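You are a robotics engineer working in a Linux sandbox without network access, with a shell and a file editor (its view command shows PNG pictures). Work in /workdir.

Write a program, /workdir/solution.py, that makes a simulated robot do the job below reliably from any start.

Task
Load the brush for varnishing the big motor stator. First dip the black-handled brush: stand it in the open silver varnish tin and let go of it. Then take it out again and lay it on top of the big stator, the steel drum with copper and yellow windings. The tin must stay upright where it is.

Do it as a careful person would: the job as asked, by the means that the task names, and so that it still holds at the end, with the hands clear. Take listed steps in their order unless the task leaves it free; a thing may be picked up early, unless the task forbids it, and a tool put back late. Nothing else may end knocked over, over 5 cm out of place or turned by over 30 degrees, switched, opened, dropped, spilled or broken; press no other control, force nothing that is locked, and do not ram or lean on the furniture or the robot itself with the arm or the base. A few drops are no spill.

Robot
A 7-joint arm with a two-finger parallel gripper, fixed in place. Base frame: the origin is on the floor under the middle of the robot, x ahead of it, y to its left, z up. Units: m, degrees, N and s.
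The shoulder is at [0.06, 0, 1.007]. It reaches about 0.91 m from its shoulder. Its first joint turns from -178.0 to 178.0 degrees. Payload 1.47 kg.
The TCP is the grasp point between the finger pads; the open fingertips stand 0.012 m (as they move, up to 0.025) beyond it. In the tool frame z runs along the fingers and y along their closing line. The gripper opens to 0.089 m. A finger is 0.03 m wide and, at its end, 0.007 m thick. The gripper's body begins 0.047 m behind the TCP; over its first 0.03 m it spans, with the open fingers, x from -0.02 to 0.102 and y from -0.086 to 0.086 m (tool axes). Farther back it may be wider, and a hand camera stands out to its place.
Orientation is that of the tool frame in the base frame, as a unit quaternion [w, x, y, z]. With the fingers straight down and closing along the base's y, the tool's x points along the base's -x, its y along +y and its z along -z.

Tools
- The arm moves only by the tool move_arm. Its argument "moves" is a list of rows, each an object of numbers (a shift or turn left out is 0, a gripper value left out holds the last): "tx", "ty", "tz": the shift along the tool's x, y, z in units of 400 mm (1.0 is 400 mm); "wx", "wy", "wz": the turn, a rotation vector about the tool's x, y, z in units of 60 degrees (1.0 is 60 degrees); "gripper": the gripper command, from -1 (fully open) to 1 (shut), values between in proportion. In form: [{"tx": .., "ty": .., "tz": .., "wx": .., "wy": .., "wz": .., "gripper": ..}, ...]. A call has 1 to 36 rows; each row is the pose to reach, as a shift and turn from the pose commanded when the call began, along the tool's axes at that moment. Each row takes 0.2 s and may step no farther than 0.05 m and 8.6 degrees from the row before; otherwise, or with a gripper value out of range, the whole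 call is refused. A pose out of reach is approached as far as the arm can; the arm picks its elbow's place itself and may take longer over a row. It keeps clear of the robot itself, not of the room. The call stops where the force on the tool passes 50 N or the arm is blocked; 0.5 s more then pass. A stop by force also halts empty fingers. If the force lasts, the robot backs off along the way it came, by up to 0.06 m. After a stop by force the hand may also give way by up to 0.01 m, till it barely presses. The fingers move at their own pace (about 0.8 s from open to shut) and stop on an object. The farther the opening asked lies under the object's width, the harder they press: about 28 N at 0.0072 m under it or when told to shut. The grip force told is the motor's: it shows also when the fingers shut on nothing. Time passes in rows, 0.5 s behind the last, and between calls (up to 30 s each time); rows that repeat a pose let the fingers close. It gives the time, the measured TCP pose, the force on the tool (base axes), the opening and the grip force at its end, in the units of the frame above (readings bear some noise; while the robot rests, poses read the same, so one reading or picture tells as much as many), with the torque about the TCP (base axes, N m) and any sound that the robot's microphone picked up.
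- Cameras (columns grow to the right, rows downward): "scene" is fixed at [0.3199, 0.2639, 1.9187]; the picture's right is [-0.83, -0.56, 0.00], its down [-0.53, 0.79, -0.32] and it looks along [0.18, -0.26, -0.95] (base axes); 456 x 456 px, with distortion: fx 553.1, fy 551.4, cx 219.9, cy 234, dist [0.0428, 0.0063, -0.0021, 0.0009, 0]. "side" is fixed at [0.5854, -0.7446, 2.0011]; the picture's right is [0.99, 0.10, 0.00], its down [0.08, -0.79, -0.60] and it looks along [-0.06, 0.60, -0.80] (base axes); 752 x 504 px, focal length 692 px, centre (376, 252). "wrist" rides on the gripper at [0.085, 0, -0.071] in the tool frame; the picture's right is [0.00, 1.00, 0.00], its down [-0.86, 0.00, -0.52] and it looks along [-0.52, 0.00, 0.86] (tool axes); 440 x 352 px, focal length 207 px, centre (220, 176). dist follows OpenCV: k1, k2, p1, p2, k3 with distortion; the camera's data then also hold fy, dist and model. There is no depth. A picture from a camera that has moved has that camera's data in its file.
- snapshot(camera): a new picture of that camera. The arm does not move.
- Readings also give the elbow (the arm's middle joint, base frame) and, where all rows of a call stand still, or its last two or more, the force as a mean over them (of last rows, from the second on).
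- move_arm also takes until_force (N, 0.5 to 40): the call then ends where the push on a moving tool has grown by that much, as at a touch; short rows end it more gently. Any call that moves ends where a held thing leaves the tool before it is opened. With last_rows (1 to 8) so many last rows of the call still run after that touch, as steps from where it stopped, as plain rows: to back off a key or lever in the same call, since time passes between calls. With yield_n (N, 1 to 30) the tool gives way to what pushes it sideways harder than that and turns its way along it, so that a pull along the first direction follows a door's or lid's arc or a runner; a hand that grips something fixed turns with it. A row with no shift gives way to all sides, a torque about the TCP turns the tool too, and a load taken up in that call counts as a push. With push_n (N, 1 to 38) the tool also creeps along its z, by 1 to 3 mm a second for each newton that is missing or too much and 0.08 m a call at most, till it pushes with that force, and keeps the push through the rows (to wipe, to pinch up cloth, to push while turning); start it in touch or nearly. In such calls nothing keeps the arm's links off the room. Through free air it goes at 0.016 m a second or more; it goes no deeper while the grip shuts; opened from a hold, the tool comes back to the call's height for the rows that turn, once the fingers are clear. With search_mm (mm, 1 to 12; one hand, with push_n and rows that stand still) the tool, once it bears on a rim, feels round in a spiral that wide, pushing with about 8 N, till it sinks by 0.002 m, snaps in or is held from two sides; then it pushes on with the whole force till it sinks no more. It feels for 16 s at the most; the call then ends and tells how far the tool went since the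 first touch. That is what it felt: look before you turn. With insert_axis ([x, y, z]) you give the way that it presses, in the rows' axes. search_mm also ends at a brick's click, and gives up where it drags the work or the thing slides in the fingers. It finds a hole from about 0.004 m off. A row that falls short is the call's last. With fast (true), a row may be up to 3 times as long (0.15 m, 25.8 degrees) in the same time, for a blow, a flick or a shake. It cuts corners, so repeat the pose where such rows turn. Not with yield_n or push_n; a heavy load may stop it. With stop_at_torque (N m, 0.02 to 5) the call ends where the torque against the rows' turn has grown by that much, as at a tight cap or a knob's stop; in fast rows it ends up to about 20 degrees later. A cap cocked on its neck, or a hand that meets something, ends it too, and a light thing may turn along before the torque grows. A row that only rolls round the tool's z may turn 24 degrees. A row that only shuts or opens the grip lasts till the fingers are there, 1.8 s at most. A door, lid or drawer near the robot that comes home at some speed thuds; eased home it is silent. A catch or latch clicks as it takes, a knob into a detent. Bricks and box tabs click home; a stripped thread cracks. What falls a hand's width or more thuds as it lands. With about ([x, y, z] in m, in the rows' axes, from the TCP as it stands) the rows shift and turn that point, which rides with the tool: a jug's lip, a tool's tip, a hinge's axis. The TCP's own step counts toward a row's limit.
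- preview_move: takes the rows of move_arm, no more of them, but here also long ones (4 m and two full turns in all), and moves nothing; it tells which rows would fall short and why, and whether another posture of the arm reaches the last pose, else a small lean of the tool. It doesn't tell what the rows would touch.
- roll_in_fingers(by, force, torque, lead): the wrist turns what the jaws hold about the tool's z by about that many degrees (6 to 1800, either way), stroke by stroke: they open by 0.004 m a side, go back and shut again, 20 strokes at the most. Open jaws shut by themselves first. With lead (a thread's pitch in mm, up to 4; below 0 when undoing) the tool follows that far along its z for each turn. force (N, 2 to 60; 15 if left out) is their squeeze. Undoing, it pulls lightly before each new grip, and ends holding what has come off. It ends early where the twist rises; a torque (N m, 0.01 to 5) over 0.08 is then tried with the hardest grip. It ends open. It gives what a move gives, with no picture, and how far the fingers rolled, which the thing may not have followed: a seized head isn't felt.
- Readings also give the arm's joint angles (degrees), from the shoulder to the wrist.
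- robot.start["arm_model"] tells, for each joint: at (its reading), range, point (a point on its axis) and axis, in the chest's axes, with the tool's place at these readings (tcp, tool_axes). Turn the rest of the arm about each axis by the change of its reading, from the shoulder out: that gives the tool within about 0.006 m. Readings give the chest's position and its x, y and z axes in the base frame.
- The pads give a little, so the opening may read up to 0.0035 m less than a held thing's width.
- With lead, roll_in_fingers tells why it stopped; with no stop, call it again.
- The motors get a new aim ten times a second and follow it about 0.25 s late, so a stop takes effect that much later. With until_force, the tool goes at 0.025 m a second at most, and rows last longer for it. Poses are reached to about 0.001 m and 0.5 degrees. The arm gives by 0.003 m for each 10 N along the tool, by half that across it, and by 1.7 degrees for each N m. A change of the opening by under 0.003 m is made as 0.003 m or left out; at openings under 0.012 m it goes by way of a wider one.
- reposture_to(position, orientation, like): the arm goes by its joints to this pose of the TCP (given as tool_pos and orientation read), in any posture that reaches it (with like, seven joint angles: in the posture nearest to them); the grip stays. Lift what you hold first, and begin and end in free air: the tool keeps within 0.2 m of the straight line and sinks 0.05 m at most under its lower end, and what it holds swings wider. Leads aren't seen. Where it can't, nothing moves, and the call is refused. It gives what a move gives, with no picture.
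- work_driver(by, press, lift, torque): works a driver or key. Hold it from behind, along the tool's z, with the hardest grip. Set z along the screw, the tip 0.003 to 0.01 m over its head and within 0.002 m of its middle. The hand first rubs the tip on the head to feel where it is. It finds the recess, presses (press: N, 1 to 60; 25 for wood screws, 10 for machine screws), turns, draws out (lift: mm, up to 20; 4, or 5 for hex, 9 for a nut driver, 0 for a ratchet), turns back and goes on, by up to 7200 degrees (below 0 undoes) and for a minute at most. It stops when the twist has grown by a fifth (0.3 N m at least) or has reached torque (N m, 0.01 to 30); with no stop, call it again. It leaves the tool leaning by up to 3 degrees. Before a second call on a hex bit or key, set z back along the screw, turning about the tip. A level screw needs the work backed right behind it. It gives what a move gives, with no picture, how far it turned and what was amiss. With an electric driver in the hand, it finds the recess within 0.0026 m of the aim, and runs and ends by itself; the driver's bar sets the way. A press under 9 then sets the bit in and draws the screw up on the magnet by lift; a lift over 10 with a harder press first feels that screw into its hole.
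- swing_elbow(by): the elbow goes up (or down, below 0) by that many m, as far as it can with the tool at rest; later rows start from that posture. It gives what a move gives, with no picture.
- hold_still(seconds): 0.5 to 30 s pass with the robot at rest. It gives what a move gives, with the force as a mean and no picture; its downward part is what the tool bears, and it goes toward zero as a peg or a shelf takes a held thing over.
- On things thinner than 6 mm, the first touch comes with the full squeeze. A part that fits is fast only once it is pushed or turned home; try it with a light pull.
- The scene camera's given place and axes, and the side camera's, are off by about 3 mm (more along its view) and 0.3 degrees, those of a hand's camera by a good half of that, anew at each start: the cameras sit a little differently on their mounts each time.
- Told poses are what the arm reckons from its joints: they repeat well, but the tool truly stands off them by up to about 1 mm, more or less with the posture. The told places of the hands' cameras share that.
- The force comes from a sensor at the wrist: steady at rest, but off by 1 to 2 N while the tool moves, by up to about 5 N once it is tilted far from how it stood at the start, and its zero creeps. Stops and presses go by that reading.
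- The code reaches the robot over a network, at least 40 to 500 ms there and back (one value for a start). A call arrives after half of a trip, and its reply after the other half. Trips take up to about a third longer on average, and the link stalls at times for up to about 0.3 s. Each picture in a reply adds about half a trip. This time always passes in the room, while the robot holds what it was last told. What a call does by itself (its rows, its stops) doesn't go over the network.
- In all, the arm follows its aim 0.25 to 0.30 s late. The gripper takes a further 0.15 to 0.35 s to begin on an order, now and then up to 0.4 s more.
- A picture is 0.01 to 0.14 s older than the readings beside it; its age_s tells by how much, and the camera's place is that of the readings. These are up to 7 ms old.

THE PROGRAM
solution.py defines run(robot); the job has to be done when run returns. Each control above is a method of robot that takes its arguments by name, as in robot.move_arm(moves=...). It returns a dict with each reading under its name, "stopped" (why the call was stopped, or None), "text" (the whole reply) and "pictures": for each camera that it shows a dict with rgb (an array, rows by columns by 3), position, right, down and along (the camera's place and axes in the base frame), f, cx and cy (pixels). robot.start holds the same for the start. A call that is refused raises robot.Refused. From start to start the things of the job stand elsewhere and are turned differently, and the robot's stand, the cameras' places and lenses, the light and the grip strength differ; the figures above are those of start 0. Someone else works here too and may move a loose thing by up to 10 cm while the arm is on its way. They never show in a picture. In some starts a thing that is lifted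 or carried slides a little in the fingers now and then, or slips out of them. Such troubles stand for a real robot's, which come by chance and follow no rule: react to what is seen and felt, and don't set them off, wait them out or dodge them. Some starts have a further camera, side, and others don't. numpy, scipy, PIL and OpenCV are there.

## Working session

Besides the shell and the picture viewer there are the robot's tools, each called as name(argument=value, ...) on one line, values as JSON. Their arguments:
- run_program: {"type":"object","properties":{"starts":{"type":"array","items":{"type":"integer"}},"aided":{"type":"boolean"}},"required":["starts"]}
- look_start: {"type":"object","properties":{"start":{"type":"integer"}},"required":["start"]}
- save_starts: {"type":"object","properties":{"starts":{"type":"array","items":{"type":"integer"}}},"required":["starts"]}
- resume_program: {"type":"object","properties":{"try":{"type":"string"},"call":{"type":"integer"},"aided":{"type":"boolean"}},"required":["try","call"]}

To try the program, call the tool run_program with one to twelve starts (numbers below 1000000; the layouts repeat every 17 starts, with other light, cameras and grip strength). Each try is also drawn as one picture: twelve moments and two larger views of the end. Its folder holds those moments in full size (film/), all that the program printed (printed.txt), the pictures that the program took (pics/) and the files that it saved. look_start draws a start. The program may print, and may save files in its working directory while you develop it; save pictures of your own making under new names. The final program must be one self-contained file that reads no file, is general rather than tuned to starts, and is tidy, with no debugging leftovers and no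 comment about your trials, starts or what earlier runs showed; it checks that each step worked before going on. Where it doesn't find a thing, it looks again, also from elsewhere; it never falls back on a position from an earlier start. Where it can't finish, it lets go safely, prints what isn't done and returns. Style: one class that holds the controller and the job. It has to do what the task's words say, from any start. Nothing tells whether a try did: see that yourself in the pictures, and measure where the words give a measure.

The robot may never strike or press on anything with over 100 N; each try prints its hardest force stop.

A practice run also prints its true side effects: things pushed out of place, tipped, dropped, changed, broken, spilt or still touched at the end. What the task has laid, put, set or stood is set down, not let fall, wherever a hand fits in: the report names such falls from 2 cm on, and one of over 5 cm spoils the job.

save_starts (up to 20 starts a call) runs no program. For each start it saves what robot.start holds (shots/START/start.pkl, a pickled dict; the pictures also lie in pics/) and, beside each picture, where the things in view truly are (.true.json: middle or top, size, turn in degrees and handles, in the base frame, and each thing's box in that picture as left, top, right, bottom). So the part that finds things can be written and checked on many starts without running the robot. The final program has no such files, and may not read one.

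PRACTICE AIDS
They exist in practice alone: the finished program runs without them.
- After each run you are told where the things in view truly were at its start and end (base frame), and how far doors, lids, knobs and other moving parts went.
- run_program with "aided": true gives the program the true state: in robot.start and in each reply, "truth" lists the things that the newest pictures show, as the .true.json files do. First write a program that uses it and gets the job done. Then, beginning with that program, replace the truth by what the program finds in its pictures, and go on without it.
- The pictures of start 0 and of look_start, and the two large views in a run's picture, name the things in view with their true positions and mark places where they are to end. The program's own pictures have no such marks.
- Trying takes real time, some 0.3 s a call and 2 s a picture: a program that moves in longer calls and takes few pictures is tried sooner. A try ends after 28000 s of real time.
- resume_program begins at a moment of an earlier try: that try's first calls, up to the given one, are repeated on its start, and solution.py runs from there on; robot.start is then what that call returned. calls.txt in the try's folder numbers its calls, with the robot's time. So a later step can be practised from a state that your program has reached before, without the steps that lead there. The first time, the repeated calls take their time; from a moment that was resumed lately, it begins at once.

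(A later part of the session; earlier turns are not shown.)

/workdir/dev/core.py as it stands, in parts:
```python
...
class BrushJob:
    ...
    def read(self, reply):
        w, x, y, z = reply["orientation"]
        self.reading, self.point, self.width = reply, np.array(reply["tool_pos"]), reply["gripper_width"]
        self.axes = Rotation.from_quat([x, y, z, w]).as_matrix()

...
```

```bash
cd /workdir/dev; cat build.sh; wc -l head.py job.py core.py; cat head.py
```

```text
cd /workdir/dev; cat head.py job.py > core.py; cat core.py tail.py $1 > ../solution.py; python -c "import ast;ast.parse(open('../solution.py').read())"
  386 head.py
  501 job.py
  887 core.py
 1774 total
"""Stand the varnish brush in the open tin, let go, then lay it on top of the big stator.

The brush is pinched at the end of its handle with the fingertips. With that grip it lies level
under a hand that points down, and stands in the tin under a hand that is tipped forward.
Things are found by laying their known shapes over the pictures; heights are settled by touch.
"""
import cv2
import numpy as np
from scipy.spatial.transform import Rotation

X, Y, UP = np.eye(3)

# The workplace (m). Heights of things count from the bench top.
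BENCH = 0.85
TIN_HEIGHT, TIN_FLOOR, TIN_RIM, TIN_BODY = 0.130, 0.004, 0.0355, 0.0435
STATOR_HEIGHT, STATOR_DRUM = 0.184, 0.095

# The brush: stations along it, from the middle of its stiff part toward the bristles, and its half widths.
END, GRIP, SEAM, FERRULE, TIP = -0.0755, -0.051, 0.046, 0.06, 0.1165
HALF_THICK = 0.006
PROFILE = np.array([(END, 0.001), (-0.0715, 0.005), (-0.0675, 0.0075), (-0.06, 0.0094), (-0.048, 0.0099),
                    (-0.03, 0.0088), (-0.01, 0.007), (0.01, 0.0058), (0.021, 0.0056), (0.0275, 0.0078),
                    (0.035, 0.011), (SEAM, 0.0125), (TIP, 0.0135)])
# Ways to pinch it, the usual one first: a station, and whether the bristles are on the hand's camera side.
PINCHES = [(GRIP, -1), (GRIP, 1), (FERRULE, -1), (FERRULE, 1)]

# The robot.
SHOULDER = np.array([0.06, 0.0, 1.007])
WRIST_BACK, WRIST_ASIDE, WRIST_REACH = 0.247, 0.076, 0.635
FULL_OPENING, OPENING, NARROW_OPENING, FINGERTIP = 0.089, 0.042, 0.0225, 0.025
CAMERA, SIGHT = np.array([0.085, 0.0, -0.071]), np.array([-0.28, 0.0, 0.96])
SKYLINE = BENCH + STATOR_HEIGHT + 0.03
TIN_TWIST, STATOR_TWIST, TIN_LEAN = np.radians([100, 130, 20])


# ---------------------------------------------------------------- geometry

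def norm(v):
    return np.linalg.norm(v, axis=-1)


def unit(v):
    return v / norm(v)[..., None]


def wrap(angle):
    return (angle + np.pi) % (2 * np.pi) - np.pi


def heading(angle):
    return np.stack([np.cos(angle), np.sin(angle), np.zeros_like(angle)], -1)


def azimuth(v):
    return np.arctan2(v[1], v[0])


def bearing(point):
    return azimuth(point - SHOULDER)


def apart(a, b):
    return norm((a - b)[..., :2])


def at_height(point, z):
    return np.array([point[0], point[1], z])


def lattice(*ticks):
    return np.stack(np.meshgrid(*ticks), -1).reshape(-1, len(ticks))


def turn(vector):
    return Rotation.from_rotvec(vector).as_matrix()


def turn_of(matrix):
    return Rotation.from_matrix(matrix).as_rotvec()


def attitude(angle, tilt=0.0):
    """Tool axes with the camera side toward the azimuth angle and the fingers tipped that way from straight down."""
    x = np.cos(tilt) * heading(angle) + np.sin(tilt) * UP
    z = np.sin(tilt) * heading(angle) - np.cos(tilt) * UP
    return np.c_[x, np.cross(z, x), z]


def swing_and_twist(axes):
    """Splits tool axes into a tipping (rotation vector) and the azimuth of the upright hand before it."""
    about = np.cross(-UP, axes[:, 2])
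    swing = about / max(norm(about), 1e-9) * np.arctan2(norm(about), -axes[2, 2])
    return swing, azimuth(turn(-swing) @ axes[:, 0])


def stretch(point, axes):
    """The least distance from the shoulder to the wrist for this tool pose."""
    arm = point - WRIST_BACK * axes[:, 2] - SHOULDER
    along = arm @ axes[:, 2]
    return np.hypot(along, norm(arm - along * axes[:, 2]) - WRIST_ASIDE)


def tipped_outward(point, axes):
    """The axes, tipped ever farther so that the fingers point away from the shoulder."""
    about = np.cross(heading(bearing(point)), UP)
    return (turn(about * angle) @ axes for angle in np.radians(np.arange(60)))


def within_reach(point, axes):
    """The axes, tipped outward as far as it takes for the arm to reach the point."""
    for tipped in tipped_outward(point, axes):
        if stretch(point, tipped) <= WRIST_REACH:
            break
    return tipped


def finger_shapes(opening):
    """Corner points of the pads and the knuckles of both fingers, in the tool frame."""
    tip = 0.0253 - 0.0133 * (opening / FULL_OPENING) ** 3
    pad = ((0, 0.0005), (0.007, 0.0005), (0, -0.04), (0.014, -0.03))
    knuckle = ((0.001, -0.035), (0.018, -0.034), (0.044, -0.058), (0.046, -0.068), (0.001, -0.06))
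    return [np.array([(x, side * (opening / 2 + y), tip + z) for x in (-half, half) for y, z in outline])
            for side in (-1, 1) for half, outline in ((0.0155, pad), (0.017, knuckle))]


def hand_points(opening):
    """Points of the fingers, the body, the camera and the wrist, in the tool frame."""
    fingers = [(shape[:, None] + shape).reshape(-1, 3) / 2 for shape in finger_shapes(opening)]
    body = lattice(np.linspace(-0.035, 0.035, 5), np.linspace(-0.06, 0.06, 7), np.linspace(-0.05, -0.17, 5))
    camera = lattice([0.06, 0.085, 0.105], [-0.022, 0, 0.022], [-0.047, -0.095])
    socket = lattice([-0.065], [-0.022, 0, 0.022], [-0.08, -0.13])
    wrist = [0.05 * heading(a) + z * UP for a in np.arange(8) * np.pi / 4 for z in (-0.18, -0.22, -0.26)]
    return np.concatenate(fingers + [body, camera, socket, wrist])


def can_shape(top, radius):
    """Points round the top and the foot of a cylinder that stands on the bench."""
    ring = radius * heading(np.arange(16) * np.pi / 8)
    return np.concatenate([at_height(top, z) + ring for z in np.linspace(BENCH, top[2], 4)])


def gap_to_can(points, top, radius):
    """The least distance from the points to an upright cylinder with the given middle of its top."""
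    out, over = apart(points, top) - radius, points[:, 2] - top[2]
    return np.where((out > 0) & (over > 0), np.hypot(out, over), np.maximum(out, over)).min()


# ---------------------------------------------------------------- pictures

def pixels(view, points):
    rays = (points - view["position"]).astype(np.float32)
    x, y, z = np.moveaxis(rays @ np.array([view["right"], view["down"], view["along"]], np.float32).T, -1, 0)
    x, y = x / np.maximum(z, 1e-3), y / np.maximum(z, 1e-3)
    if view.get("dist") is not None:
        k1, k2, p1, p2, k3 = map(float, view["dist"][:5])
        r = np.minimum(x * x + y * y, 1.0)
        gain = 1 + r * (k1 + r * (k2 + r * k3))
        x, y = x * gain + 2 * p1 * x * y + p2 * (r + 2 * x * x), y * gain + p1 * (r + 2 * y * y) + 2 * p2 * x * y
    return np.stack([view["cx"] - 0.5 + view["f"] * x, view["cy"] - 0.5 + view.get("fy", view["f"]) * y], -1)


def prepare(picture):
    """Adds three channels: log brightness, yellowness and redness."""
    rgb = cv2.GaussianBlur(picture["rgb"].astype(np.float32), (0, 0), 0.6)
    r, g, b = cv2.split(rgb)
    level = rgb.mean(2) + 12
    return dict(picture, channels=cv2.merge([np.log(level), (np.minimum(r, g) - b) / level, (r - g) / level]))


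def hide(view, shapes):
    """The view with its channels NaN behind the convex shapes, each given by its corner points."""
    mask = np.zeros(view["channels"].shape[:2], np.uint8)
    for shape in shapes:
        ahead = shape[(shape - view["position"]) @ view["along"] > 0.01]
        if len(ahead):
            cv2.fillConvexPoly(mask, cv2.convexHull(pixels(view, ahead).round().astype(np.int32)), 1)
    return dict(view, channels=np.where(mask[..., None] > 0, np.float32("nan"), view["channels"]))


def sample(view, points):
    """The channels where the points appear; NaN where they are out of sight."""
    where = pixels(view, points).astype(np.float32).reshape(-1, points.shape[-2], 2)
    parts = [cv2.remap(view["channels"], where[i:i + 30000], None, cv2.INTER_LINEAR, borderValue=(np.nan,) * 3)
             for i in range(0, len(where), 30000)]
    return np.concatenate(parts).reshape(points.shape)


def pixel_size(view, point):
    return norm(view["position"] - point) / view["f"]


def ramp(x, low, high):
    return np.clip((np.nan_to_num(x, nan=low) - low) / (high - low), 0, 1)


def grid(centre, radius, step):
    ticks = np.arange(-radius, radius + step / 2, step)
    x, y = np.meshgrid(ticks, ticks)
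    return centre + np.stack([x, y, 0 * x], -1)


def climb(score, start, steps, rounds, span=2):
    """Searches ever finer lattices round start; gives the best parameters and their score."""
    best, steps = np.array(start, float), np.array(steps, float)
    moves = lattice(*[np.arange(-span, span + 1)] * len(best))
    for _ in range(rounds):
        tried = best + moves * steps
        values = score(tried)
        best, steps = tried[values.argmax()], steps * 0.6
    return best, values.max()


def rings(view, centres, radii):
    """The channels on level circles, indexed by channel, centre, radius and angle."""
    offsets = np.array(radii)[:, None, None] * heading(np.arange(32) * np.pi / 16)
    return np.moveaxis(sample(view, centres[:, None, None] + offsets), -1, 0)


def stator_score(view, centres):
    """A bright yellow ring between a dark bore and a dark drum."""
    light, yellow, _ = rings(view, centres, [0.025, 0.058, 0.064, 0.070, 0.084])
    winding = ramp(yellow[:, 1:4], 0.35, 0.8) * ramp(light[:, 1:4] - light[:, 4:], 0.3, 1.2)
    bore = ramp(light[:, 1:4].max(1) - light[:, 0], 0.3, 1.2)
    return (winding.max(1) + winding.mean(1)).mean(1) * (1 + bore.mean(1)) / 4


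def tin_score(view, centres):
    """A thin, varnish-stained rim round a dark mouth."""
    light, yellow, _ = rings(view, centres, [0.012, 0.026, TIN_RIM, 0.043])
    mouth = ramp(light[:, 2] - np.maximum(light[:, 0], light[:, 1]), 0.2, 1.2)
    rim = ramp(yellow[:, 2] - np.maximum(yellow[:, 3], 0.1), 0.0, 0.6)
    return (mouth * (0.25 + 0.75 * rim)).mean(1)


def find_round(score, view, centre, radius, step):
    """The best place for a round top at the height of centre, and its score."""
    centres = grid(centre, radius, step).reshape(1, -1, 3).swapaxes(0, 1)
    centres = centres[np.isfinite(sample(view, centres)[..., 0])]
    if not len(centres):
        return centre, 0.0
    start = centres[score(view, centres).argmax()]
    shift, value = climb(lambda p: score(view, start + p @ [X, Y]), [0, 0], [step / 2] * 2, 5)
    return start + shift @ [X, Y], value


def brush_cues(view, middle, axis, across, gap, step, upto=TIP):
    """Channel pairs (within, without) across the edges of the brush, for n poses given as n by 3 arrays.

    They are the flanks of the handle, its round end, its seam with the ferrule and the flanks of the head.
    """
    middle, axis, across = (a[:, None] for a in np.broadcast_arrays(middle, axis, across))
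    sight = unit(view["position"] - middle)
    side, normal = unit(np.cross(axis, sight)), np.cross(axis, across)
    wide, thick = (across * side).sum(-1), (normal * side).sum(-1)
    slant = gap / np.maximum(norm(np.cross(axis, sight)), 0.3)[..., None]

    def pair(within, without):
        return sample(view, within), sample(view, without)

    def flanks(stations):
        half = np.hypot(np.interp(stations, *PROFILE.T) * wide, 0.9 * HALF_THICK * thick)[..., None]
        spine = middle + stations[:, None] * axis
        return pair(*(np.stack([spine + off * side, spine - off * side], 1)
                      for off in (np.maximum(half - gap, 0.3 * half), half + gap)))

    cap = np.array([[-0.7], [0.0], [0.7]])
    outward = np.sin(cap) * side - np.cos(cap) * axis
    rim = middle + (END + 0.0075) * axis + 0.007 * outward
    step_out = gap * np.sin(cap) * side - slant * np.cos(cap) * axis
    face = middle + 0.9 * HALF_THICK * normal * np.sign((normal * sight).sum(-1, keepdims=True))
    seam = face + SEAM * axis + np.array([[-0.006], [0.0], [0.006]]) * across
    return (flanks(np.arange(END + 0.005, min(upto, SEAM - 0.002), step)), pair(rim - step_out, rim + step_out),
            pair(seam - slant * axis, seam + slant * axis), flanks(np.arange(SEAM + 0.005, TIP - 0.005, 2 * step)))


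def grey(channels):
    return 1 - ramp(np.abs(channels[..., 1:] - 0.02).sum(-1), 0.2, 0.5)


def contrast(within, without, if_lighter=0.5):
    """From 0 to 1, how clear an edge is. It counts for less where the inside is the lighter one."""
    step = without - within
    light = np.maximum(step[..., 0], -if_lighter * step[..., 0])
    return np.nan_to_num(np.tanh((light + 1.5 * np.abs(step[..., 1:]).sum(-1)) / 0.35))


def handle_score(flanks, end):
    """An evenly grey shape with clear edges on both flanks and round its end."""
    light = flanks[0][..., 0]
    level = np.nansum(light, (1, 2), keepdims=True) / np.isfinite(light).sum((1, 2), keepdims=True).clip(1)
    sides = contrast(*flanks) * grey(flanks[0]) * (1 - ramp(np.abs(light - level), 0.22, 0.66))
    return 0.4 * (sides.min(1) + sides.mean(1)).mean(1) + 0.2 * contrast(*end).mean(1)


def lying_score(view, places, height, gap, step):
    """From 0 to 1, how well the picture shows the brush lying flat at places (x, y, azimuth of the bristles)."""
    middle, angle = np.c_[places[:, :2], np.full(len(places), height)], places[:, 2]
    flanks, end, (wood, brass), head = brush_cues(view, middle, heading(angle), heading(angle + np.pi / 2), gap, step)
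    seam = np.nan_to_num(np.tanh((brass[..., 1] - wood[..., 1]) / 0.3)).clip(0) * grey(wood)
    yellow_head = ramp(head[0][..., 1], 0.08, 0.25) * (0.4 + 0.6 * contrast(*head, if_lighter=1))
    return handle_score(flanks, end) * (0.7 * seam.mean(1) + 0.3 * yellow_head.mean((1, 2)))


def find_lying(view, centre, radius):
    """Likely places of the brush lying at the height of centre, the best first: (score, middle, axis)."""
    height, spots = centre[2], grid(centre, radius, 0.003)
    channels = sample(view, spots)
    dark_streak = cv2.morphologyEx(np.nan_to_num(channels[..., 0]), cv2.MORPH_BLACKHAT, np.ones((9, 9), np.uint8))
    keep = np.isfinite(channels[..., 0]) & (grey(channels) > 0) & (np.indices(spots.shape[:2]).sum(0) % 2 == 0)
    spots = spots[keep][np.argsort(-dark_streak[keep])[:4000]]
    if not len(spots):
        return []

    def score(gap, step):
        return lambda places: lying_score(view, places, height, gap, step)

    tried = [np.c_[spots[:, :2], np.full(len(spots), angle)] for angle in np.radians(np.arange(0, 360, 6))]
    tried, values = np.concatenate(tried), np.concatenate([score(0.004, 0.014)(places) for places in tried])
    found = []
    for _ in range(5):
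        place = tried[values.argmax()]
        values[(apart(tried, place) < 0.03) & (np.cos(tried[:, 2] - place[2]) > 0.9)] = -1
        fine = max(0.0012, 1.3 * pixel_size(view, at_height(place, height)))
        place, _ = climb(score(0.003, 0.006), place, [0.003, 0.003, 0.03], 3, span=3)
        place, _ = climb(score(fine, 0.003), place, [0.001, 0.001, 0.01], 4)
        found.append((score(max(0.003, fine), 0.004)(place[None])[0], at_height(place, height), heading(place[2])))
    return sorted(found, key=lambda candidate: -candidate[0])


def standing_pose(tin, places):
    """Middle, axis and cross direction of a brush that stands on the tin's floor.

    A place is x and y of the axis at the mouth and at the floor, from the tin's middle, and the roll.
    """
    mouth = tin + places[:, :2] @ [X, Y]
    tip = tin + places[:, 2:4] @ [X, Y] - (TIN_HEIGHT - TIN_FLOOR - 0.003) * UP
    axis = unit(tip - mouth)
    level = heading(places[:, 4])
    return tip - TIP * axis, axis, unit(level - axis * (level * axis).sum(-1, keepdims=True))


def find_standing(views, tin):
    """The brush standing in the tin, from pictures taken from different sides: (score, middle, axis)."""
    def score(gap):
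        def of(places):
            seen = [handle_score(*brush_cues(view, *standing_pose(tin, places), gap, 0.004, upto=-0.022)[:2])
                    for view in views]
            off_rim = np.abs(norm(places[:, :2]) - 0.025) / 0.01
            through_wall = np.maximum(norm(places[:, 2:4]) - 0.038, 0) / 0.004
            return (np.mean(seen, 0) + np.min(seen, 0)) / 2 - 0.05 * (off_rim ** 2 + through_wall ** 2)
        return of

    lean, foot, aside = lattice(np.radians(np.arange(0, 360, 4)), [0.036, 0.024, 0.012, 0], [-0.8, -0.4, 0, 0.4, 0.8]).T
    tried = np.c_[0.025 * heading(lean)[:, :2], -foot[:, None] * heading(lean + aside)[:, :2], lean + np.pi / 2]
    place = tried[score(0.003)(tried).argmax()]
    place, _ = climb(score(0.002), place, [0.001, 0.001, 0.004, 0.004, 0.6], 2)
    place, _ = climb(score(0.0012), place, [0.0005, 0.0005, 0.002, 0.002, 0.2], 3)
    middle, axis, _ = standing_pose(tin, place[None])
    return score(0.003)(place[None])[0], middle[0], axis[0]


def held_pose(grips):
    """Middle and axis of the brush in the tool frame.

    A grip is x and z of the handle's grip station and the pitch by which the brush turns from -x toward z.
    """
    grips = np.asarray(grips)
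    axis = np.sin(grips[..., 2:]) * UP - np.cos(grips[..., 2:]) * X
    return grips[..., :1] * X + grips[..., 1:2] * UP - GRIP * axis, axis


def find_pitch(view, point, axes, grip, width):
    """The pitch of the held brush, told by where its handle gives way to brass, and whether that is in sight.

    If it is hidden behind the gripper's body, the pitch given is the least that would have shown it.
    """
    pitches = np.radians(np.arange(35, -30, -0.25))
    middle, axis = held_pose(np.c_[np.tile(grip[:2], (len(pitches), 1)), pitches])
    face = np.interp(width, [0.013, 0.0185], [0.0125, HALF_THICK])     # a narrow grip has the brush on edge
    seams = (middle + SEAM * axis - face * np.cross(Y, axis))[:, None] + np.outer([-0.002, 0, 0.002], Y)
    yellow = sample(view, point + seams @ axes.T)[..., 1].mean(1)
    yellow = yellow[np.isfinite(yellow)] - np.median(yellow[:20])
    brass = np.convolve(yellow > 0.1, np.ones(6), "valid") == 6
    return (pitches[brass.argmax()], True) if brass.any() else (pitches[len(brass)], False)
```

```bash
cd /workdir/dev; cat job.py
```

```text
# ---------------------------------------------------------------- the controller and the job

class BrushJob:
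    class Trouble(Exception):
        """A step did not work out; the job looks again and goes on from what it finds."""

    def __init__(self, robot):
        self.robot = robot
        self.read(robot.start)
        self.opening = OPENING
        self.fixed_cameras = [name for name in robot.start["pictures"] if name != "wrist"]
        self.tin = self.stator = None   # the middles of their tops
        self.home = None                # middle and axis of the brush where it lay at first
        self.last_seen = None           # where the brush last was
        self.grip = None                # how it sits in the fingers, while it is held
        self.good_grip = False          # whether that grip is fit to stand it in the tin
        self.put = None                 # where it has just been set down on purpose
        self.blocked = []               # ways of pinching it in which the hand met something
        self.dipped = False

    # ---- moving

    def read(self, reply):
        w, x, y, z = reply["orientation"]
        self.reading, self.point, self.width = reply, np.array(reply["tool_pos"]), reply["gripper_width"]
        self.axes = Rotation.from_quat([x, y, z, w]).as_matrix()

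    def send(self, poses, **options):
        """One call of the arm through the poses. Tells whether it ended at a touch that was asked for."""
        rows = []
        for point, axes in poses:
            shift, spin = self.axes.T @ (point - self.point) / 0.4, np.degrees(turn_of(self.axes.T @ axes)) / 60
            rows.append(dict(zip(("tx", "ty", "tz", "wx", "wy", "wz"), map(float, (*shift, *spin))),
                             gripper=1 - 2 * self.opening / FULL_OPENING))
        self.read(self.robot.move_arm(moves=rows, **options))
        if self.grip is not None:
            self.last_seen = self.brush_at(0.0)
            if self.width < 0.004:
                self.grip, self.opening = None, OPENING
                raise self.Trouble("the brush slipped out of the fingers")
        stopped = self.reading["stopped"]
        if stopped and not ("until_force" in options and "as was asked" in stopped):
            raise self.Trouble(stopped)
        return bool(stopped)

    def rows_to(self, point, axes, step, start=None):
        origin, first = start or (self.point, self.axes)
        spin = turn_of(first.T @ axes)
        count = int(max(norm(point - origin) / step, np.degrees(norm(spin)) / 7)) + 1
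        return [(origin + (point - origin) * k, first @ turn(spin * k)) for k in np.arange(1, count + 1) / count]

    def off_by(self, point, axes):
        """How far the tool is from the pose, a turn counting by its arc at 0.1 m."""
        return max(norm(point - self.point), 0.1 * norm(turn_of(self.axes.T @ axes)))

    def move(self, point, axes, step=0.035):
        """A short, straight move that has to arrive."""
        for _ in range(3):
            self.send(self.rows_to(point, axes, step)[:20])
            if self.off_by(point, axes) < 0.002:
                return
        if self.off_by(point, axes) > 0.006:
            raise self.Trouble("the arm fell short of its aim")

    def rise(self, height):
        point = self.point + height * UP
        self.move(point, within_reach(point, self.axes), step=0.02)

    def feel(self, point, axes, force):
        """Goes slowly toward the point and tells whether something was touched on the way."""
        return self.send(self.rows_to(point, axes, 0.01)[:36], until_force=force)

    def set_fingers(self, opening):
        self.opening = opening
        self.send([(self.point, self.axes)])

    def keep_elbow_up(self):
        roll = np.radians(self.reading["joint angles"][6])
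        wrist = self.point + self.axes @ [-WRIST_ASIDE * np.cos(roll), WRIST_ASIDE * np.sin(roll), -WRIST_BACK]
        line = unit(wrist - SHOULDER)
        sideways = unit(np.cross(line, np.array(self.reading["elbow"]) - SHOULDER))
        if sideways @ unit(np.cross(line, UP)) < np.cos(np.radians(22)):
            self.read(self.robot.swing_elbow(by=0.3))

    def route(self, point, axes):
        """Poses from here toward the given one, with hand and brush over the skyline and the wrist not wound up."""
        outline = hand_points(self.width)
        if self.grip is not None:
            middle, axis = held_pose(self.grip)
            outline = np.vstack([outline, middle + END * axis, middle + TIP * axis])
        (swing0, twist0), (swing1, twist1) = swing_and_twist(self.axes), swing_and_twist(axes)
        roll = np.radians(self.reading["joint angles"][6])
        twist0, twist1 = wrap(twist0 - bearing(self.point) + roll) - roll, wrap(twist1 - bearing(point))
        sweep = bearing(point) - bearing(self.point)
        radius0, radius1 = apart(self.point, SHOULDER), apart(point, SHOULDER)
        count = int(max(np.hypot(sweep * max(radius0, radius1), radius1 - radius0) / 0.03,
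                        np.degrees(abs(twist1 - twist0 + sweep) + norm(swing1 - swing0)) / 6)) + 1
        poses = []
        for k in np.arange(count + 1) / count:
            angle = bearing(self.point) + k * sweep
            wanted = turn(swing0 + k * (swing1 - swing0)) @ attitude(angle + twist0 + k * (twist1 - twist0))
            here = at_height(SHOULDER + (radius0 + k * (radius1 - radius0)) * heading(angle),
                             self.point[2] + k * (point[2] - self.point[2]))
            for _ in range(3):
                here[2] = max(here[2], SKYLINE - (outline @ within_reach(here, wanted)[2]).min())
            poses.append((here, within_reach(here, wanted)))
        return poses

    def travel(self, point, axes, descend=True):
        """A move through free air, in short stretches with the elbow and the grip checked between them.

        Unless it may descend, it ends over the skyline above the point.
        """
        for _ in range(4):
            rows, end, grip = [], (self.point, self.axes), self.grip
            for pose in self.route(point, axes) + [(point, within_reach(point, axes))] * descend:
                rows += self.rows_to(*pose, 0.04, start=end)
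                end = pose
            for first in range(0, len(rows), 9):
                if self.point[2] > BENCH + STATOR_HEIGHT:
                    self.keep_elbow_up()
                self.send(self.rows_to(*rows[first], 0.045) + rows[first + 1:first + 9])
                if grip is not None and abs(self.check_grip() - grip[2]) > 0.15:
                    break
            else:
                if self.off_by(*end) > 0.002:
                    self.move(*end)
                return
        raise self.Trouble("the brush keeps turning in the fingers")

    def approach(self, point, twist):
        """The azimuth of the hand's camera side over the point; it keeps the tipped hand away from the stator."""
        return bearing(point) - twist * np.sign(wrap(bearing(self.tin) - bearing(self.stator)))

    # ---- looking

    def look(self, camera="wrist"):
        view = prepare(self.robot.snapshot(camera=camera)["pictures"][camera])
        shapes = finger_shapes(self.width) + [lattice([0.0255, -0.03], [-0.07, 0.07], [-0.0465])]
        return hide(view, [self.point + shape @ self.axes.T for shape in shapes])

    def look_down_on(self, point, angle):
        """A picture from above, with the point in the part that the fingers leave free."""
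        height = max(point[2] + 0.14, SKYLINE + 0.05)
        for axes in tipped_outward(point, attitude(angle)):
            sight, eye = axes @ SIGHT, axes @ CAMERA
            post = point + sight * (height + eye[2] - point[2]) / sight[2] - eye
            if stretch(post, axes) <= WRIST_REACH:
                break
        self.travel(post, axes)
        return self.look()

    def views(self, near=None):
        """Ever more pictures of the bench: from the fixed cameras, then from all with the arm in other places."""
        yield from map(self.look, self.fixed_cameras)
        middle = 0.0 if self.stator is None else bearing(self.stator)
        angles = np.clip(middle + np.radians([-35, 35, 0, -70, 70]), -1.8, 1.8)
        for post in ([] if near is None else [near]) + list(SHOULDER + 0.45 * heading(angles) + 0.05 * UP):
            yield self.look_down_on(post, bearing(post) - TIN_TWIST)
            yield from map(self.look, self.fixed_cameras)

    def search_round(self, name, score, height, least):
        for view in self.views():
            top, value = find_round(score, view, np.array([0.25, 0.0, BENCH + height]), 0.7, 0.005)
            if value > least:
                return top
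        raise self.Trouble(f"the {name} is nowhere to be seen")

    def survey(self):
        if self.stator is None:
            self.stator = self.search_round("stator", stator_score, STATOR_HEIGHT, 0.4)
        if self.tin is None:
            self.tin = self.search_round("tin", tin_score, TIN_HEIGHT, 0.28)

    def spot_tin(self, view, beyond=0.0):
        """Takes the tin's place from the picture, if it shows it at least so far from the known one."""
        top, value = find_round(tin_score, view, self.tin, 0.13, 0.003)
        seen = value > 0.28 and apart(top, self.tin) >= beyond
        self.tin = top if seen else self.tin
        return seen

    def spot_stator(self, view):
        top, value = find_round(stator_score, view, self.stator, 0.13, 0.006)
        self.stator = top if value > 0.35 else self.stator
        return value > 0.35

    def cans(self):
        return (self.stator, STATOR_DRUM), (self.tin, TIN_BODY)

    def spot_lying(self, view, near, least):
        """Where the brush may lie on the bench, the stator or the tin, the best first: (middle, axis)."""
        centre, radius = (self.stator, 0.55) if near is None else (near, 0.15)
        bench = hide(view, [can_shape(*can) for can in self.cans()])
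        found = find_lying(bench, at_height(centre, BENCH + HALF_THICK), radius)
        for top, size in self.cans():
            if apart(centre, top) < size + radius:
                places = find_lying(view, top + HALF_THICK * UP, size + 0.02)
                found += [place for place in places if apart(place[1], top) < size + 0.01]
        return [place[1:] for place in sorted(found, key=lambda place: -place[0]) if place[0] > least]

    def confirm_lying(self, middle, axis):
        """Middle and axis of the brush as seen from right above, if it lies at or near the given place."""
        for _ in range(3):
            found = self.spot_lying(self.look_down_on(middle + 0.02 * axis, azimuth(-axis)), middle, 0.42)
            if not found:
                break
            if norm(found[0][0] - middle) < 0.04 and found[0][1] @ axis > 0.9:
                return found[0]
            middle, axis = found[0]
        return None

    def spot_standing(self):
        """Middle and axis of the brush if it stands in the tin, seen from two sides, else None."""
        angle, views = self.approach(self.tin, TIN_TWIST), []
        axes = attitude(angle, np.radians(35))
        for aside in (-0.06, 0.06):
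            self.travel(self.tin - 0.09 * heading(angle) + aside * axes[:, 1] + 0.13 * UP, axes)
            views.append(self.look())
            self.spot_tin(views[-1])
        value, middle, axis = find_standing(views, self.tin)
        return (middle, axis) if value > 0.66 else None

    def lies_on_stator(self):
        for twist in (STATOR_TWIST, STATOR_TWIST / 2):
            view = self.look_down_on(self.stator, self.approach(self.stator, twist))
            self.spot_stator(view)
            if any(value > 0.45 and apart(middle, self.stator) < 0.045
                   for value, middle, _ in find_lying(view, self.stator + HALF_THICK * UP, 0.06)):
                return True
        return False

    # ---- holding the brush

    def brush_at(self, station):
        middle, axis = held_pose(self.grip)
        return self.point + self.axes @ (middle + station * axis)

    def turned_round(self):
        """Whether the bristles of the held brush are on the hand's camera side."""
        return np.cos(self.grip[2]) < -0.4

    def hold_pose(self, station, place, angle, slope):
        """The tool pose that has a station of the held brush at the place.

        The hand's camera side points toward the azimuth angle, and the handle rises that way by slope.
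        """
        middle, axis = held_pose(self.grip)
        axes = attitude(angle, slope - self.grip[2])
        return place - axes @ (middle + station * axis), axes

    def check_grip(self):
        """Looks how far the brush has turned between the fingers; gives its pitch."""
        x, z, pitch = self.grip
        if self.good_grip and abs(pitch) < np.radians(33):
            seen, in_sight = find_pitch(self.look(), self.point, self.axes, self.grip, self.width)
            if in_sight and abs(seen - pitch) > np.radians(2.5):
                pitch = seen
            elif not in_sight and pitch > seen + np.radians(1.5):
                pitch = seen - np.radians(2)
            self.grip = np.array([x, z, pitch])
        return pitch

    def close_on(self, middle, axis):
        """Shuts the fingers on the brush at the given pose and checks that it stays put between them."""
        self.set_fingers(0.0)
        width = self.width
        self.set_fingers(0.0)
        if not 0.008 < self.width < 0.03 or abs(self.width - width) > 0.0006:
            self.set_fingers(OPENING)
            raise self.Trouble("the fingers got no firm hold of the brush")
        station, axis = self.axes.T @ (middle + GRIP * axis - self.point), self.axes.T @ axis
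        self.grip = np.array([station[0], station[2], np.arctan2(axis[2], -axis[0])])
        self.good_grip = abs(station[0]) < 0.02 and abs(self.grip[2]) < np.radians(33)
        self.put, self.blocked = None, []

    def let_go(self, place):
        self.grip, self.put = None, place
        self.set_fingers(OPENING)

    def has_room(self, point, axes):
        """Whether the pose is within reach, with the open hand clear of the stator and the tin beside it."""
        outline = point + hand_points(OPENING) @ axes.T
        return stretch(point, axes) < WRIST_REACH + 0.005 and all(
            gap_to_can(outline, top, radius) > 0.003 for top, radius in self.cans() if top[2] > point[2] - 0.012)

    def pinch_pose(self, middle, axis, way):
        """The most upright tool pose with room that pinches the lying brush in the given way, else None."""
        station, facing = way
        tilts = sorted(lattice(np.arange(-30, 55, 3), np.arange(-15, 16, 3)), key=lambda tilt: np.abs(tilt) @ [1, 2])
        for pitch, roll in np.radians(tilts):
            axes = turn(axis * roll) @ attitude(azimuth(facing * axis), pitch)
            point = middle + station * axis - axes @ [-0.025 * np.clip(pitch, -0.5, 0.5), 0, FINGERTIP - 0.005]
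            if self.has_room(point, axes):
                return point, axes
        return None

    def come_down(self, point, axes, way):
        """Feels down to the pose. If something is in the way, this way of pinching is not tried again."""
        if self.feel(point, axes, 4) and self.point[2] > point[2] + 0.003:
            self.blocked.append(way)
            raise self.Trouble("the hand met something beside the brush")

    def pick_up(self, middle, axis):
        """Lowers the fingertips astride the lying brush until they touch what it lies on, and lifts it."""
        way = next((way for way in PINCHES if way not in self.blocked and self.pinch_pose(middle, axis, way)), None)
        if way is None:
            self.blocked = []
            raise self.Trouble("the hand has no room where the brush lies")
        point, axes = self.pinch_pose(middle, axis, way)
        self.travel(point + 0.07 * UP, axes, descend=False)
        self.come_down(point + 0.045 * UP, axes, way)
        view = self.look()
        if np.isfinite(sample(view, middle + np.outer([END, FERRULE], axis)[None])).all():
            found = [place for place in self.spot_lying(view, middle, 0.3) if norm(place[0] - middle) < 0.015]
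            pinch = found and found[0][1] @ axis > 0.98 and self.pinch_pose(*found[0], way)
            if not pinch:
                raise self.Trouble("the brush is no longer where it was seen")
            (middle, axis), (point, axes) = found[0], pinch
        self.come_down(point + 0.022 * UP, axes, way)
        self.feel(point - 0.007 * UP, axes, 3)
        if self.point[2] > point[2] + 0.014:
            self.blocked.append(way)
            raise self.Trouble("the fingers met something beside the brush")
        # An open finger may stand on the card under the stator; close beside the brush both get further down.
        aside = 0.0015 * axes[:, 1] * np.sign(axes[:, 1] @ (point - self.stator))
        self.move(self.point + aside + 0.002 * UP, axes)
        self.set_fingers(NARROW_OPENING)
        self.feel(point + aside - 0.007 * UP, axes, 3)
        self.close_on(middle, axis)
        self.rise(0.03)

    def take_from_tin(self, middle, axis):
        """Grips the handle that sticks out of the tin: across it if it leans the right way, else from behind."""
        station, y = middle + (GRIP - 0.005) * axis, unit(np.cross(-axis, UP))
        if abs(wrap(azimuth(-axis) - self.approach(self.tin, TIN_TWIST))) < np.radians(35):
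            axes = np.c_[-axis, y, np.cross(-axis, y)]
        else:
            axes = min((np.c_[np.cross(side, axis), side, axis] for side in (y, -y)),
                       key=lambda a: abs(wrap(swing_and_twist(a)[1] - bearing(self.tin))))
        point, back = station - 0.015 * axes[:, 2], -axes[:, 2]
        self.travel(point + 0.06 * back, axes)
        self.move(point + 0.04 * back, axes)
        try:
            if self.feel(point, axes, 3) and norm(point - self.point) > 0.004:
                raise self.Trouble("the fingers met something on their way to the handle")
            self.close_on(middle, axis)
        except self.Trouble:
            self.move(point + 0.06 * back, axes)
            raise

    def draw_out(self):
        """If the brush reaches into the tin, draws it out through the middle of the mouth."""
        tip = self.brush_at(TIP)
        if apart(tip, self.tin) < TIN_BODY + 0.01 and tip[2] < self.tin[2]:
            self.move(self.point + self.tin + 0.02 * UP - tip, self.axes, step=0.015)

    def level_pose(self, place, angle):
        """The tool pose that holds the brush level with its middle at the place and the camera side toward angle."""
        return self.hold_pose(0.0, place, angle, np.pi * self.turned_round())

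    def lay(self, place, angle):
        """Lowers the brush level from the skyline until it bears at the place."""
        self.travel(*self.level_pose(place + 0.03 * UP, angle), descend=False)
        point, axes = self.level_pose(place - 0.012 * UP, angle)
        if not self.feel(point, within_reach(point, axes), 2):
            raise self.Trouble("nothing was felt under the brush")
        early = self.brush_at(0.0)[2] - place[2]
        if early > 0.02:
            self.grip = self.grip + np.arcsin(min(early / (TIP - GRIP), 1.0)) * np.sign(np.cos(self.grip[2])) * UP
            self.rise(0.02)
            raise self.Trouble("the brush hangs lower than it should")
        self.rise(0.001)

    # ---- the steps

    def fetch_brush(self):
        """Finds the brush, wherever it is, and takes hold of it."""
        if self.last_seen is not None and apart(self.last_seen, self.tin) < 0.2:
            standing = self.spot_standing()
            if standing is not None:
                self.dipped = self.dipped or self.put == "tin"
                return self.take_from_tin(*standing)
        self.put, tried = None, []
        for view in self.views(self.last_seen):
            for middle, axis in self.spot_lying(view, None, 0.33)[:3]:
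                if all(norm(middle - other) > 0.03 for other in tried):
                    tried.append(middle)
                    found = self.confirm_lying(middle, axis)
                    if found is not None:
                        self.last_seen = found[0]
                        self.home = self.home or (at_height(found[0], BENCH + HALF_THICK), found[1])
                        return self.pick_up(*found)
        raise self.Trouble("the brush is nowhere to be seen")

    def stand_in_tin(self):
        """Slides the brush aslant into the tin until its bristles touch the floor, and lets go."""
        if not self.spot_tin(self.look_down_on(self.tin, self.approach(self.tin, TIN_TWIST))):
            self.tin = None
            raise self.Trouble("the tin is not where it was seen")
        angle, floor = self.approach(self.tin, TIN_TWIST), TIN_HEIGHT - TIN_FLOOR

        def tip_at(depth):
            place = self.tin - depth * UP - 0.026 * (depth + 0.02) / (floor + 0.02) * heading(angle)
            return self.hold_pose(TIP, place, angle, np.pi / 2 - TIN_LEAN)

        def check_tin():
            if any(self.spot_tin(self.look(camera), beyond=0.02) for camera in self.fixed_cameras):
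                raise self.Trouble("the tin has been moved")

        self.travel(*tip_at(-0.02))
        self.keep_elbow_up()
        self.move(*tip_at(-0.02))
        check_tin()
        touched = self.feel(*tip_at(floor + 0.013), 2)
        self.rise(0.001)
        check_tin()
        if not touched or self.brush_at(TIP)[2] > BENCH + 0.035:
            self.good_grip = False
            raise self.Trouble("the bristles did not find the tin's floor")
        self.let_go("tin")
        self.move(self.point - 0.06 * self.axes[:, 2], self.axes)

    def lay_on_stator(self):
        """Lays the brush across the bore, so that handle and bristles rest on the windings."""
        angle = self.approach(self.stator, STATOR_TWIST)
        if not self.spot_stator(self.look_down_on(self.stator, angle)):
            self.stator = None
            raise self.Trouble("the stator is not where it was seen")
        self.lay(self.stator + HALF_THICK * UP, angle)
        self.let_go("stator")
        self.rise(0.04)

    def put_back(self):
        """Lays the brush on a bare part of the bench, to take it again with a better grip."""
        self.lay(*self.free_place())
        self.let_go("bench")
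        self.rise(0.04)

    def free_place(self):
        """A place and the hand's azimuth for the brush, with room to let go of it and to pinch it the usual way.

        It is where the brush lay at first, or else the strip between the stator and the tin.
        """
        home, along = self.home
        line = unit(at_height(self.tin - self.stator, 0.0))
        strip = at_height(self.stator + STATOR_DRUM * line + self.tin - TIN_BODY * line, 2 * home[2]) / 2
        across = np.cross(line, UP)
        options = [(home, along), (home + (END + TIP) * along, -along), (strip, across), (strip, -across)]
        options = [(middle, axis, azimuth(axis if self.turned_round() else -axis)) for middle, axis in options]

        def merit(option):
            middle, axis, angle = option
            pinch = self.pinch_pose(middle, axis, PINCHES[0])
            return self.has_room(*self.level_pose(middle, angle)), bool(pinch) and pinch[1][2, 2] < -0.87

        return max(options, key=merit)[::2]

    def step(self):
        """Does what is due next; tells whether the job is done."""
        self.survey()
        if self.put == "stator" and self.lies_on_stator():
            return True
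        if self.grip is None:
            self.fetch_brush()
        self.draw_out()
        if self.dipped and abs(np.sin(self.grip[2])) < np.sin(np.radians(42)):
            self.lay_on_stator()
        elif self.good_grip or np.radians(42) < self.grip[2] < 2:
            self.stand_in_tin()
        else:
            self.put_back()
        return False

    def give_up(self):
        """Sets the brush down if it is held, lifts the hand clear and says what is left undone."""
        try:
            if self.grip is not None:
                self.draw_out()
                self.put_back()
            self.rise(max(SKYLINE + 0.05 - self.point[2], 0.0))
        except (self.Trouble, self.robot.Refused) as trouble:
            print(f"Could not clear up: {trouble}.")
        print("Not done: laying the brush on the stator" + ("." if self.dipped else ", and dipping it before."))

    def run(self):
        troubles = []
        for _ in range(24):
            try:
                if self.step():
                    print("Done: the brush was stood in the tin and now lies on the stator.")
                    return
            except (self.Trouble, self.robot.Refused) as trouble:
                print(f"Setback: {trouble}.")
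                troubles.append(str(trouble))
                if troubles.count(troubles[-1]) > 4:
                    break
        self.give_up()


def run(robot):
    BrushJob(robot).run()
```

```bash
cd /workdir/dev; bash build.sh inj0.py; python - <<'E'
import ast,re,collections
src=open('core.py').read()
t=ast.parse(src)
defs=[]
for n in ast.walk(t):
    if isinstance(n,(ast.FunctionDef,ast.ClassDef)): defs.append(n.name)
for n in t.body:
    if isinstance(n,ast.Assign):
        for x in ast.walk(n.targets[0]):
            if isinstance(x,ast.Name): defs.append(x.id)
for d in defs:
    c=len(re.findall(r'\b'+d+r'\b',src))
    if c<2: print('unused',d)
print(max(len(l) for l in src.splitlines()))
# unused locals/args
for f in ast.walk(t):
    if isinstance(f,ast.FunctionDef):
        st={x.id for x in ast.walk(f) if isinstance(x,ast.Name) and isinstance(x.ctx,ast.Store)}|{a.arg for a in f.args.args}
        ld={x.id for x in ast.walk(f) if isinstance(x,ast.Name) and isinstance(x.ctx,ast.Load)}
        u=st-ld-{'_','self'}
        if u: print(f.name,u)
E
cat tail.py inj0.py; cat ls.py; ls ../runs | tail -12
```

```text
unused __init__
120


# ======== development wrapper
import pickle as _pickle, traceback as _tb
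np.set_printoptions(precision=4, suppress=True, linewidth=200)
KNOWN=['stopped', 'text', 't', 'tool_pos', 'orientation', 'ft_force', 'ft_torque', 'gripper_width', 'finger_force', 'joint angles', 'elbow', "joints allow a turn about the tool's z of", 'chest position', 'chest axes', 'truth', 'pictures','mean force','taken','arm_model']
class Spy:
    def __init__(s,robot):
        s.r=robot; s.start=robot.start; s.Refused=robot.Refused; s.log=[]; s.rec=[]; s.truth={}; s.job=None; s.n=0; s.hook=None; s.see(robot.start,'start',{})
    def see(s,o,name,kw):
        for t in o.get('truth') or []:
            if 'top' in t and t['name']=='varnish tin': t['centre']=t['top'][:2]+[0.915]
            if t['name'] in('varnish brush','varnish tin','large motor stator','varnish brush bristles'): t['n']=s.n; s.truth[t['name']]=t
        stack=[f.name for f in _tb.extract_stack() if f.name in STEPS]
        if 'tool_pos' in o:
            s.o=o; w,x,y,z=o['orientation']; s.R=Rotation.from_quat([x,y,z,w]).as_matrix(); s.p=np.array(o['tool_pos'])
            b=s.truth.get('varnish brush'); line=f"{s.n} {'/'.join(stack)} {name[:5]} t {o['t']} p {s.p.round(3)} tilt {np.degrees(np.arccos(-s.R[2,2].clip(-1,1))):.0f} w {o['gripper_width']} ez {o['elbow'][2]:.2f} j7 {o['joint angles'][6]:.0f}"
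            if b and b['n']==s.n: line+=f" | brush {np.array(b['centre'])} y{b.get('yaw')} t{b.get('tilt')} rel {(s.R.T@(b['centre']-s.p)*1000).round()}"
            if s.job is not None and s.job.grip is not None: line+=f" est {(held_pose(s.job.grip)[0]*1000).round()} {np.degrees(s.job.grip[2]):.1f}"
            extra={k:o[k] for k in o if k not in KNOWN and not k.startswith('stopped in')}
            s.log.append(line+(' STOP '+o['stopped'][:130] if o['stopped'] else '')+(' '+str(extra) if extra else ''))
        s.rec.append(dict(n=s.n,name=name,stack=stack,p=s.p,R=s.R,w=s.o['gripper_width'],t=s.o['t'],truth=dict(s.truth),o={k:v for k,v in o.items() if k not in('truth','pictures','text')},
            grip=None if s.job is None else s.job.grip,tin=None if s.job is None else s.job.tin,stator=None if s.job is None else s.job.stator,
            pics={c:dict(p,rgb=cv2.imencode('.png',p['rgb'])[1]) for c,p in (o.get('pictures') or {}).items()}))
    def __getattr__(s,name):
        def call(**kw):
            if s.hook:
                o=s.hook(s,name,kw)
                if o is not None: return o
            return s.do(name,**kw)
        return call
    def do(s,name,**kw):
        o=getattr(s.r,name)(**kw); s.n+=1; s.see(o,name,kw); return o
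STEPS=('survey','fetch_brush','pick_up','stand_in_tin','take_from_tin','lay_on_stator','lies_on_stator','spot_standing','confirm_lying','draw_out','put_back','travel','feel','check_grip','views','give_up')
def run(robot):
    spy=Spy(robot); g=globals()
    def traced(name,fmt):
        f=g[name]
        def w(*a,**k):
            r=f(*a,**k); spy.log.append(f'      {name}: {fmt(r,a)}'); return r
        g[name]=w
    traced('find_round',lambda r,a:f'{a[0].__name__} {r[0]} {r[1]:.2f}')
    traced('find_lying',lambda r,a:' ; '.join(f'{x[0]:.2f} {x[1].round(3)} {np.degrees(azimuth(x[2])):.0f}' for x in r[:2]))
    traced('find_standing',lambda r,a:'%.2f %s %s'%tuple(r[:3]))
    traced('find_pitch',lambda r,a:f'{np.degrees(r[0]):.1f} {r[1]}')
    def say(*a): spy.log.append('PRINT '+' '.join(map(str,a)))
    g['print']=say
    try:
        job=spy.job=BrushJob(spy)
        if 'setup' in g: g['setup'](spy,job)
        job.run()
    finally:
        open('log.txt','w').write('\n'.join(spy.log)+'\n'); _pickle.dump(spy.rec,open('rec.pkl','wb'))

def setup(spy,job):
    import os
    spy.log.append('CWD '+os.getcwd()+' '+str(os.listdir('.')))
import sys,re,glob
# compact summary of logs: prints, stops, and changes of the true in-hand pose / true positions
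import numpy as np, pickle
for d in sorted(glob.glob(f'../runs/{sys.argv[1]}*'),key=lambda s:int(s.split('start')[1])):
    try: L=open(d+'/log.txt').read().split('\n')
    except: print(d,'no log'); continue
    out=[]; last=None; lastpos=None; minez=9; t=0
    for l in L:
        if l.startswith('PRINT'): out.append(l[6:60] if not l.startswith('PRINT Done') else 'Done')
        m=re.match(r'(\d+) (\S*) (\S+) t (\S+) .* w (\S+) ez (\S+)',l)
        if not m: continue
        minez=min(minez,float(m[6])); t=m[4]
        r=re.search(r'brush \[(.*?)\].*rel \[(.*?)\]',l)
        if 'STOP' in l and 'as much as was' not in l: out.append(f'#{m[1]} '+l[l.index('STOP'):][:70])
        if 'heard' in l: out.append(f'#{m[1]} '+l[l.index('heard'):][:50])
        if not r: continue
        pos=np.array(r[1].split(),float); rel=np.array(r[2].split(),float)
        if ' est ' in l:
            if last is None: out.append(f'hold{rel.astype(int)}')
            elif np.linalg.norm(rel-last)>2.5: out.append(f'#{m[1]} {m[2].split("/")[-2:]} SLIDE{rel.astype(int)}')
            last=rel; lastpos=None
        else:
            if lastpos is not None and np.linalg.norm(pos-lastpos)>0.006: out.append(f'#{m[1]} MOVED{(1000*(pos-lastpos)).astype(int)}')
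            last=None; lastpos=pos
    print(d[8:],f't{t} ez{minez}','; '.join(out))
018_start17000
018_start31000
018_start32001
018_start34002
019_start20015
019_start21000
019_start22000
019_start30000
019_start33000
019_start40000
019_start41000
019_start43000
```

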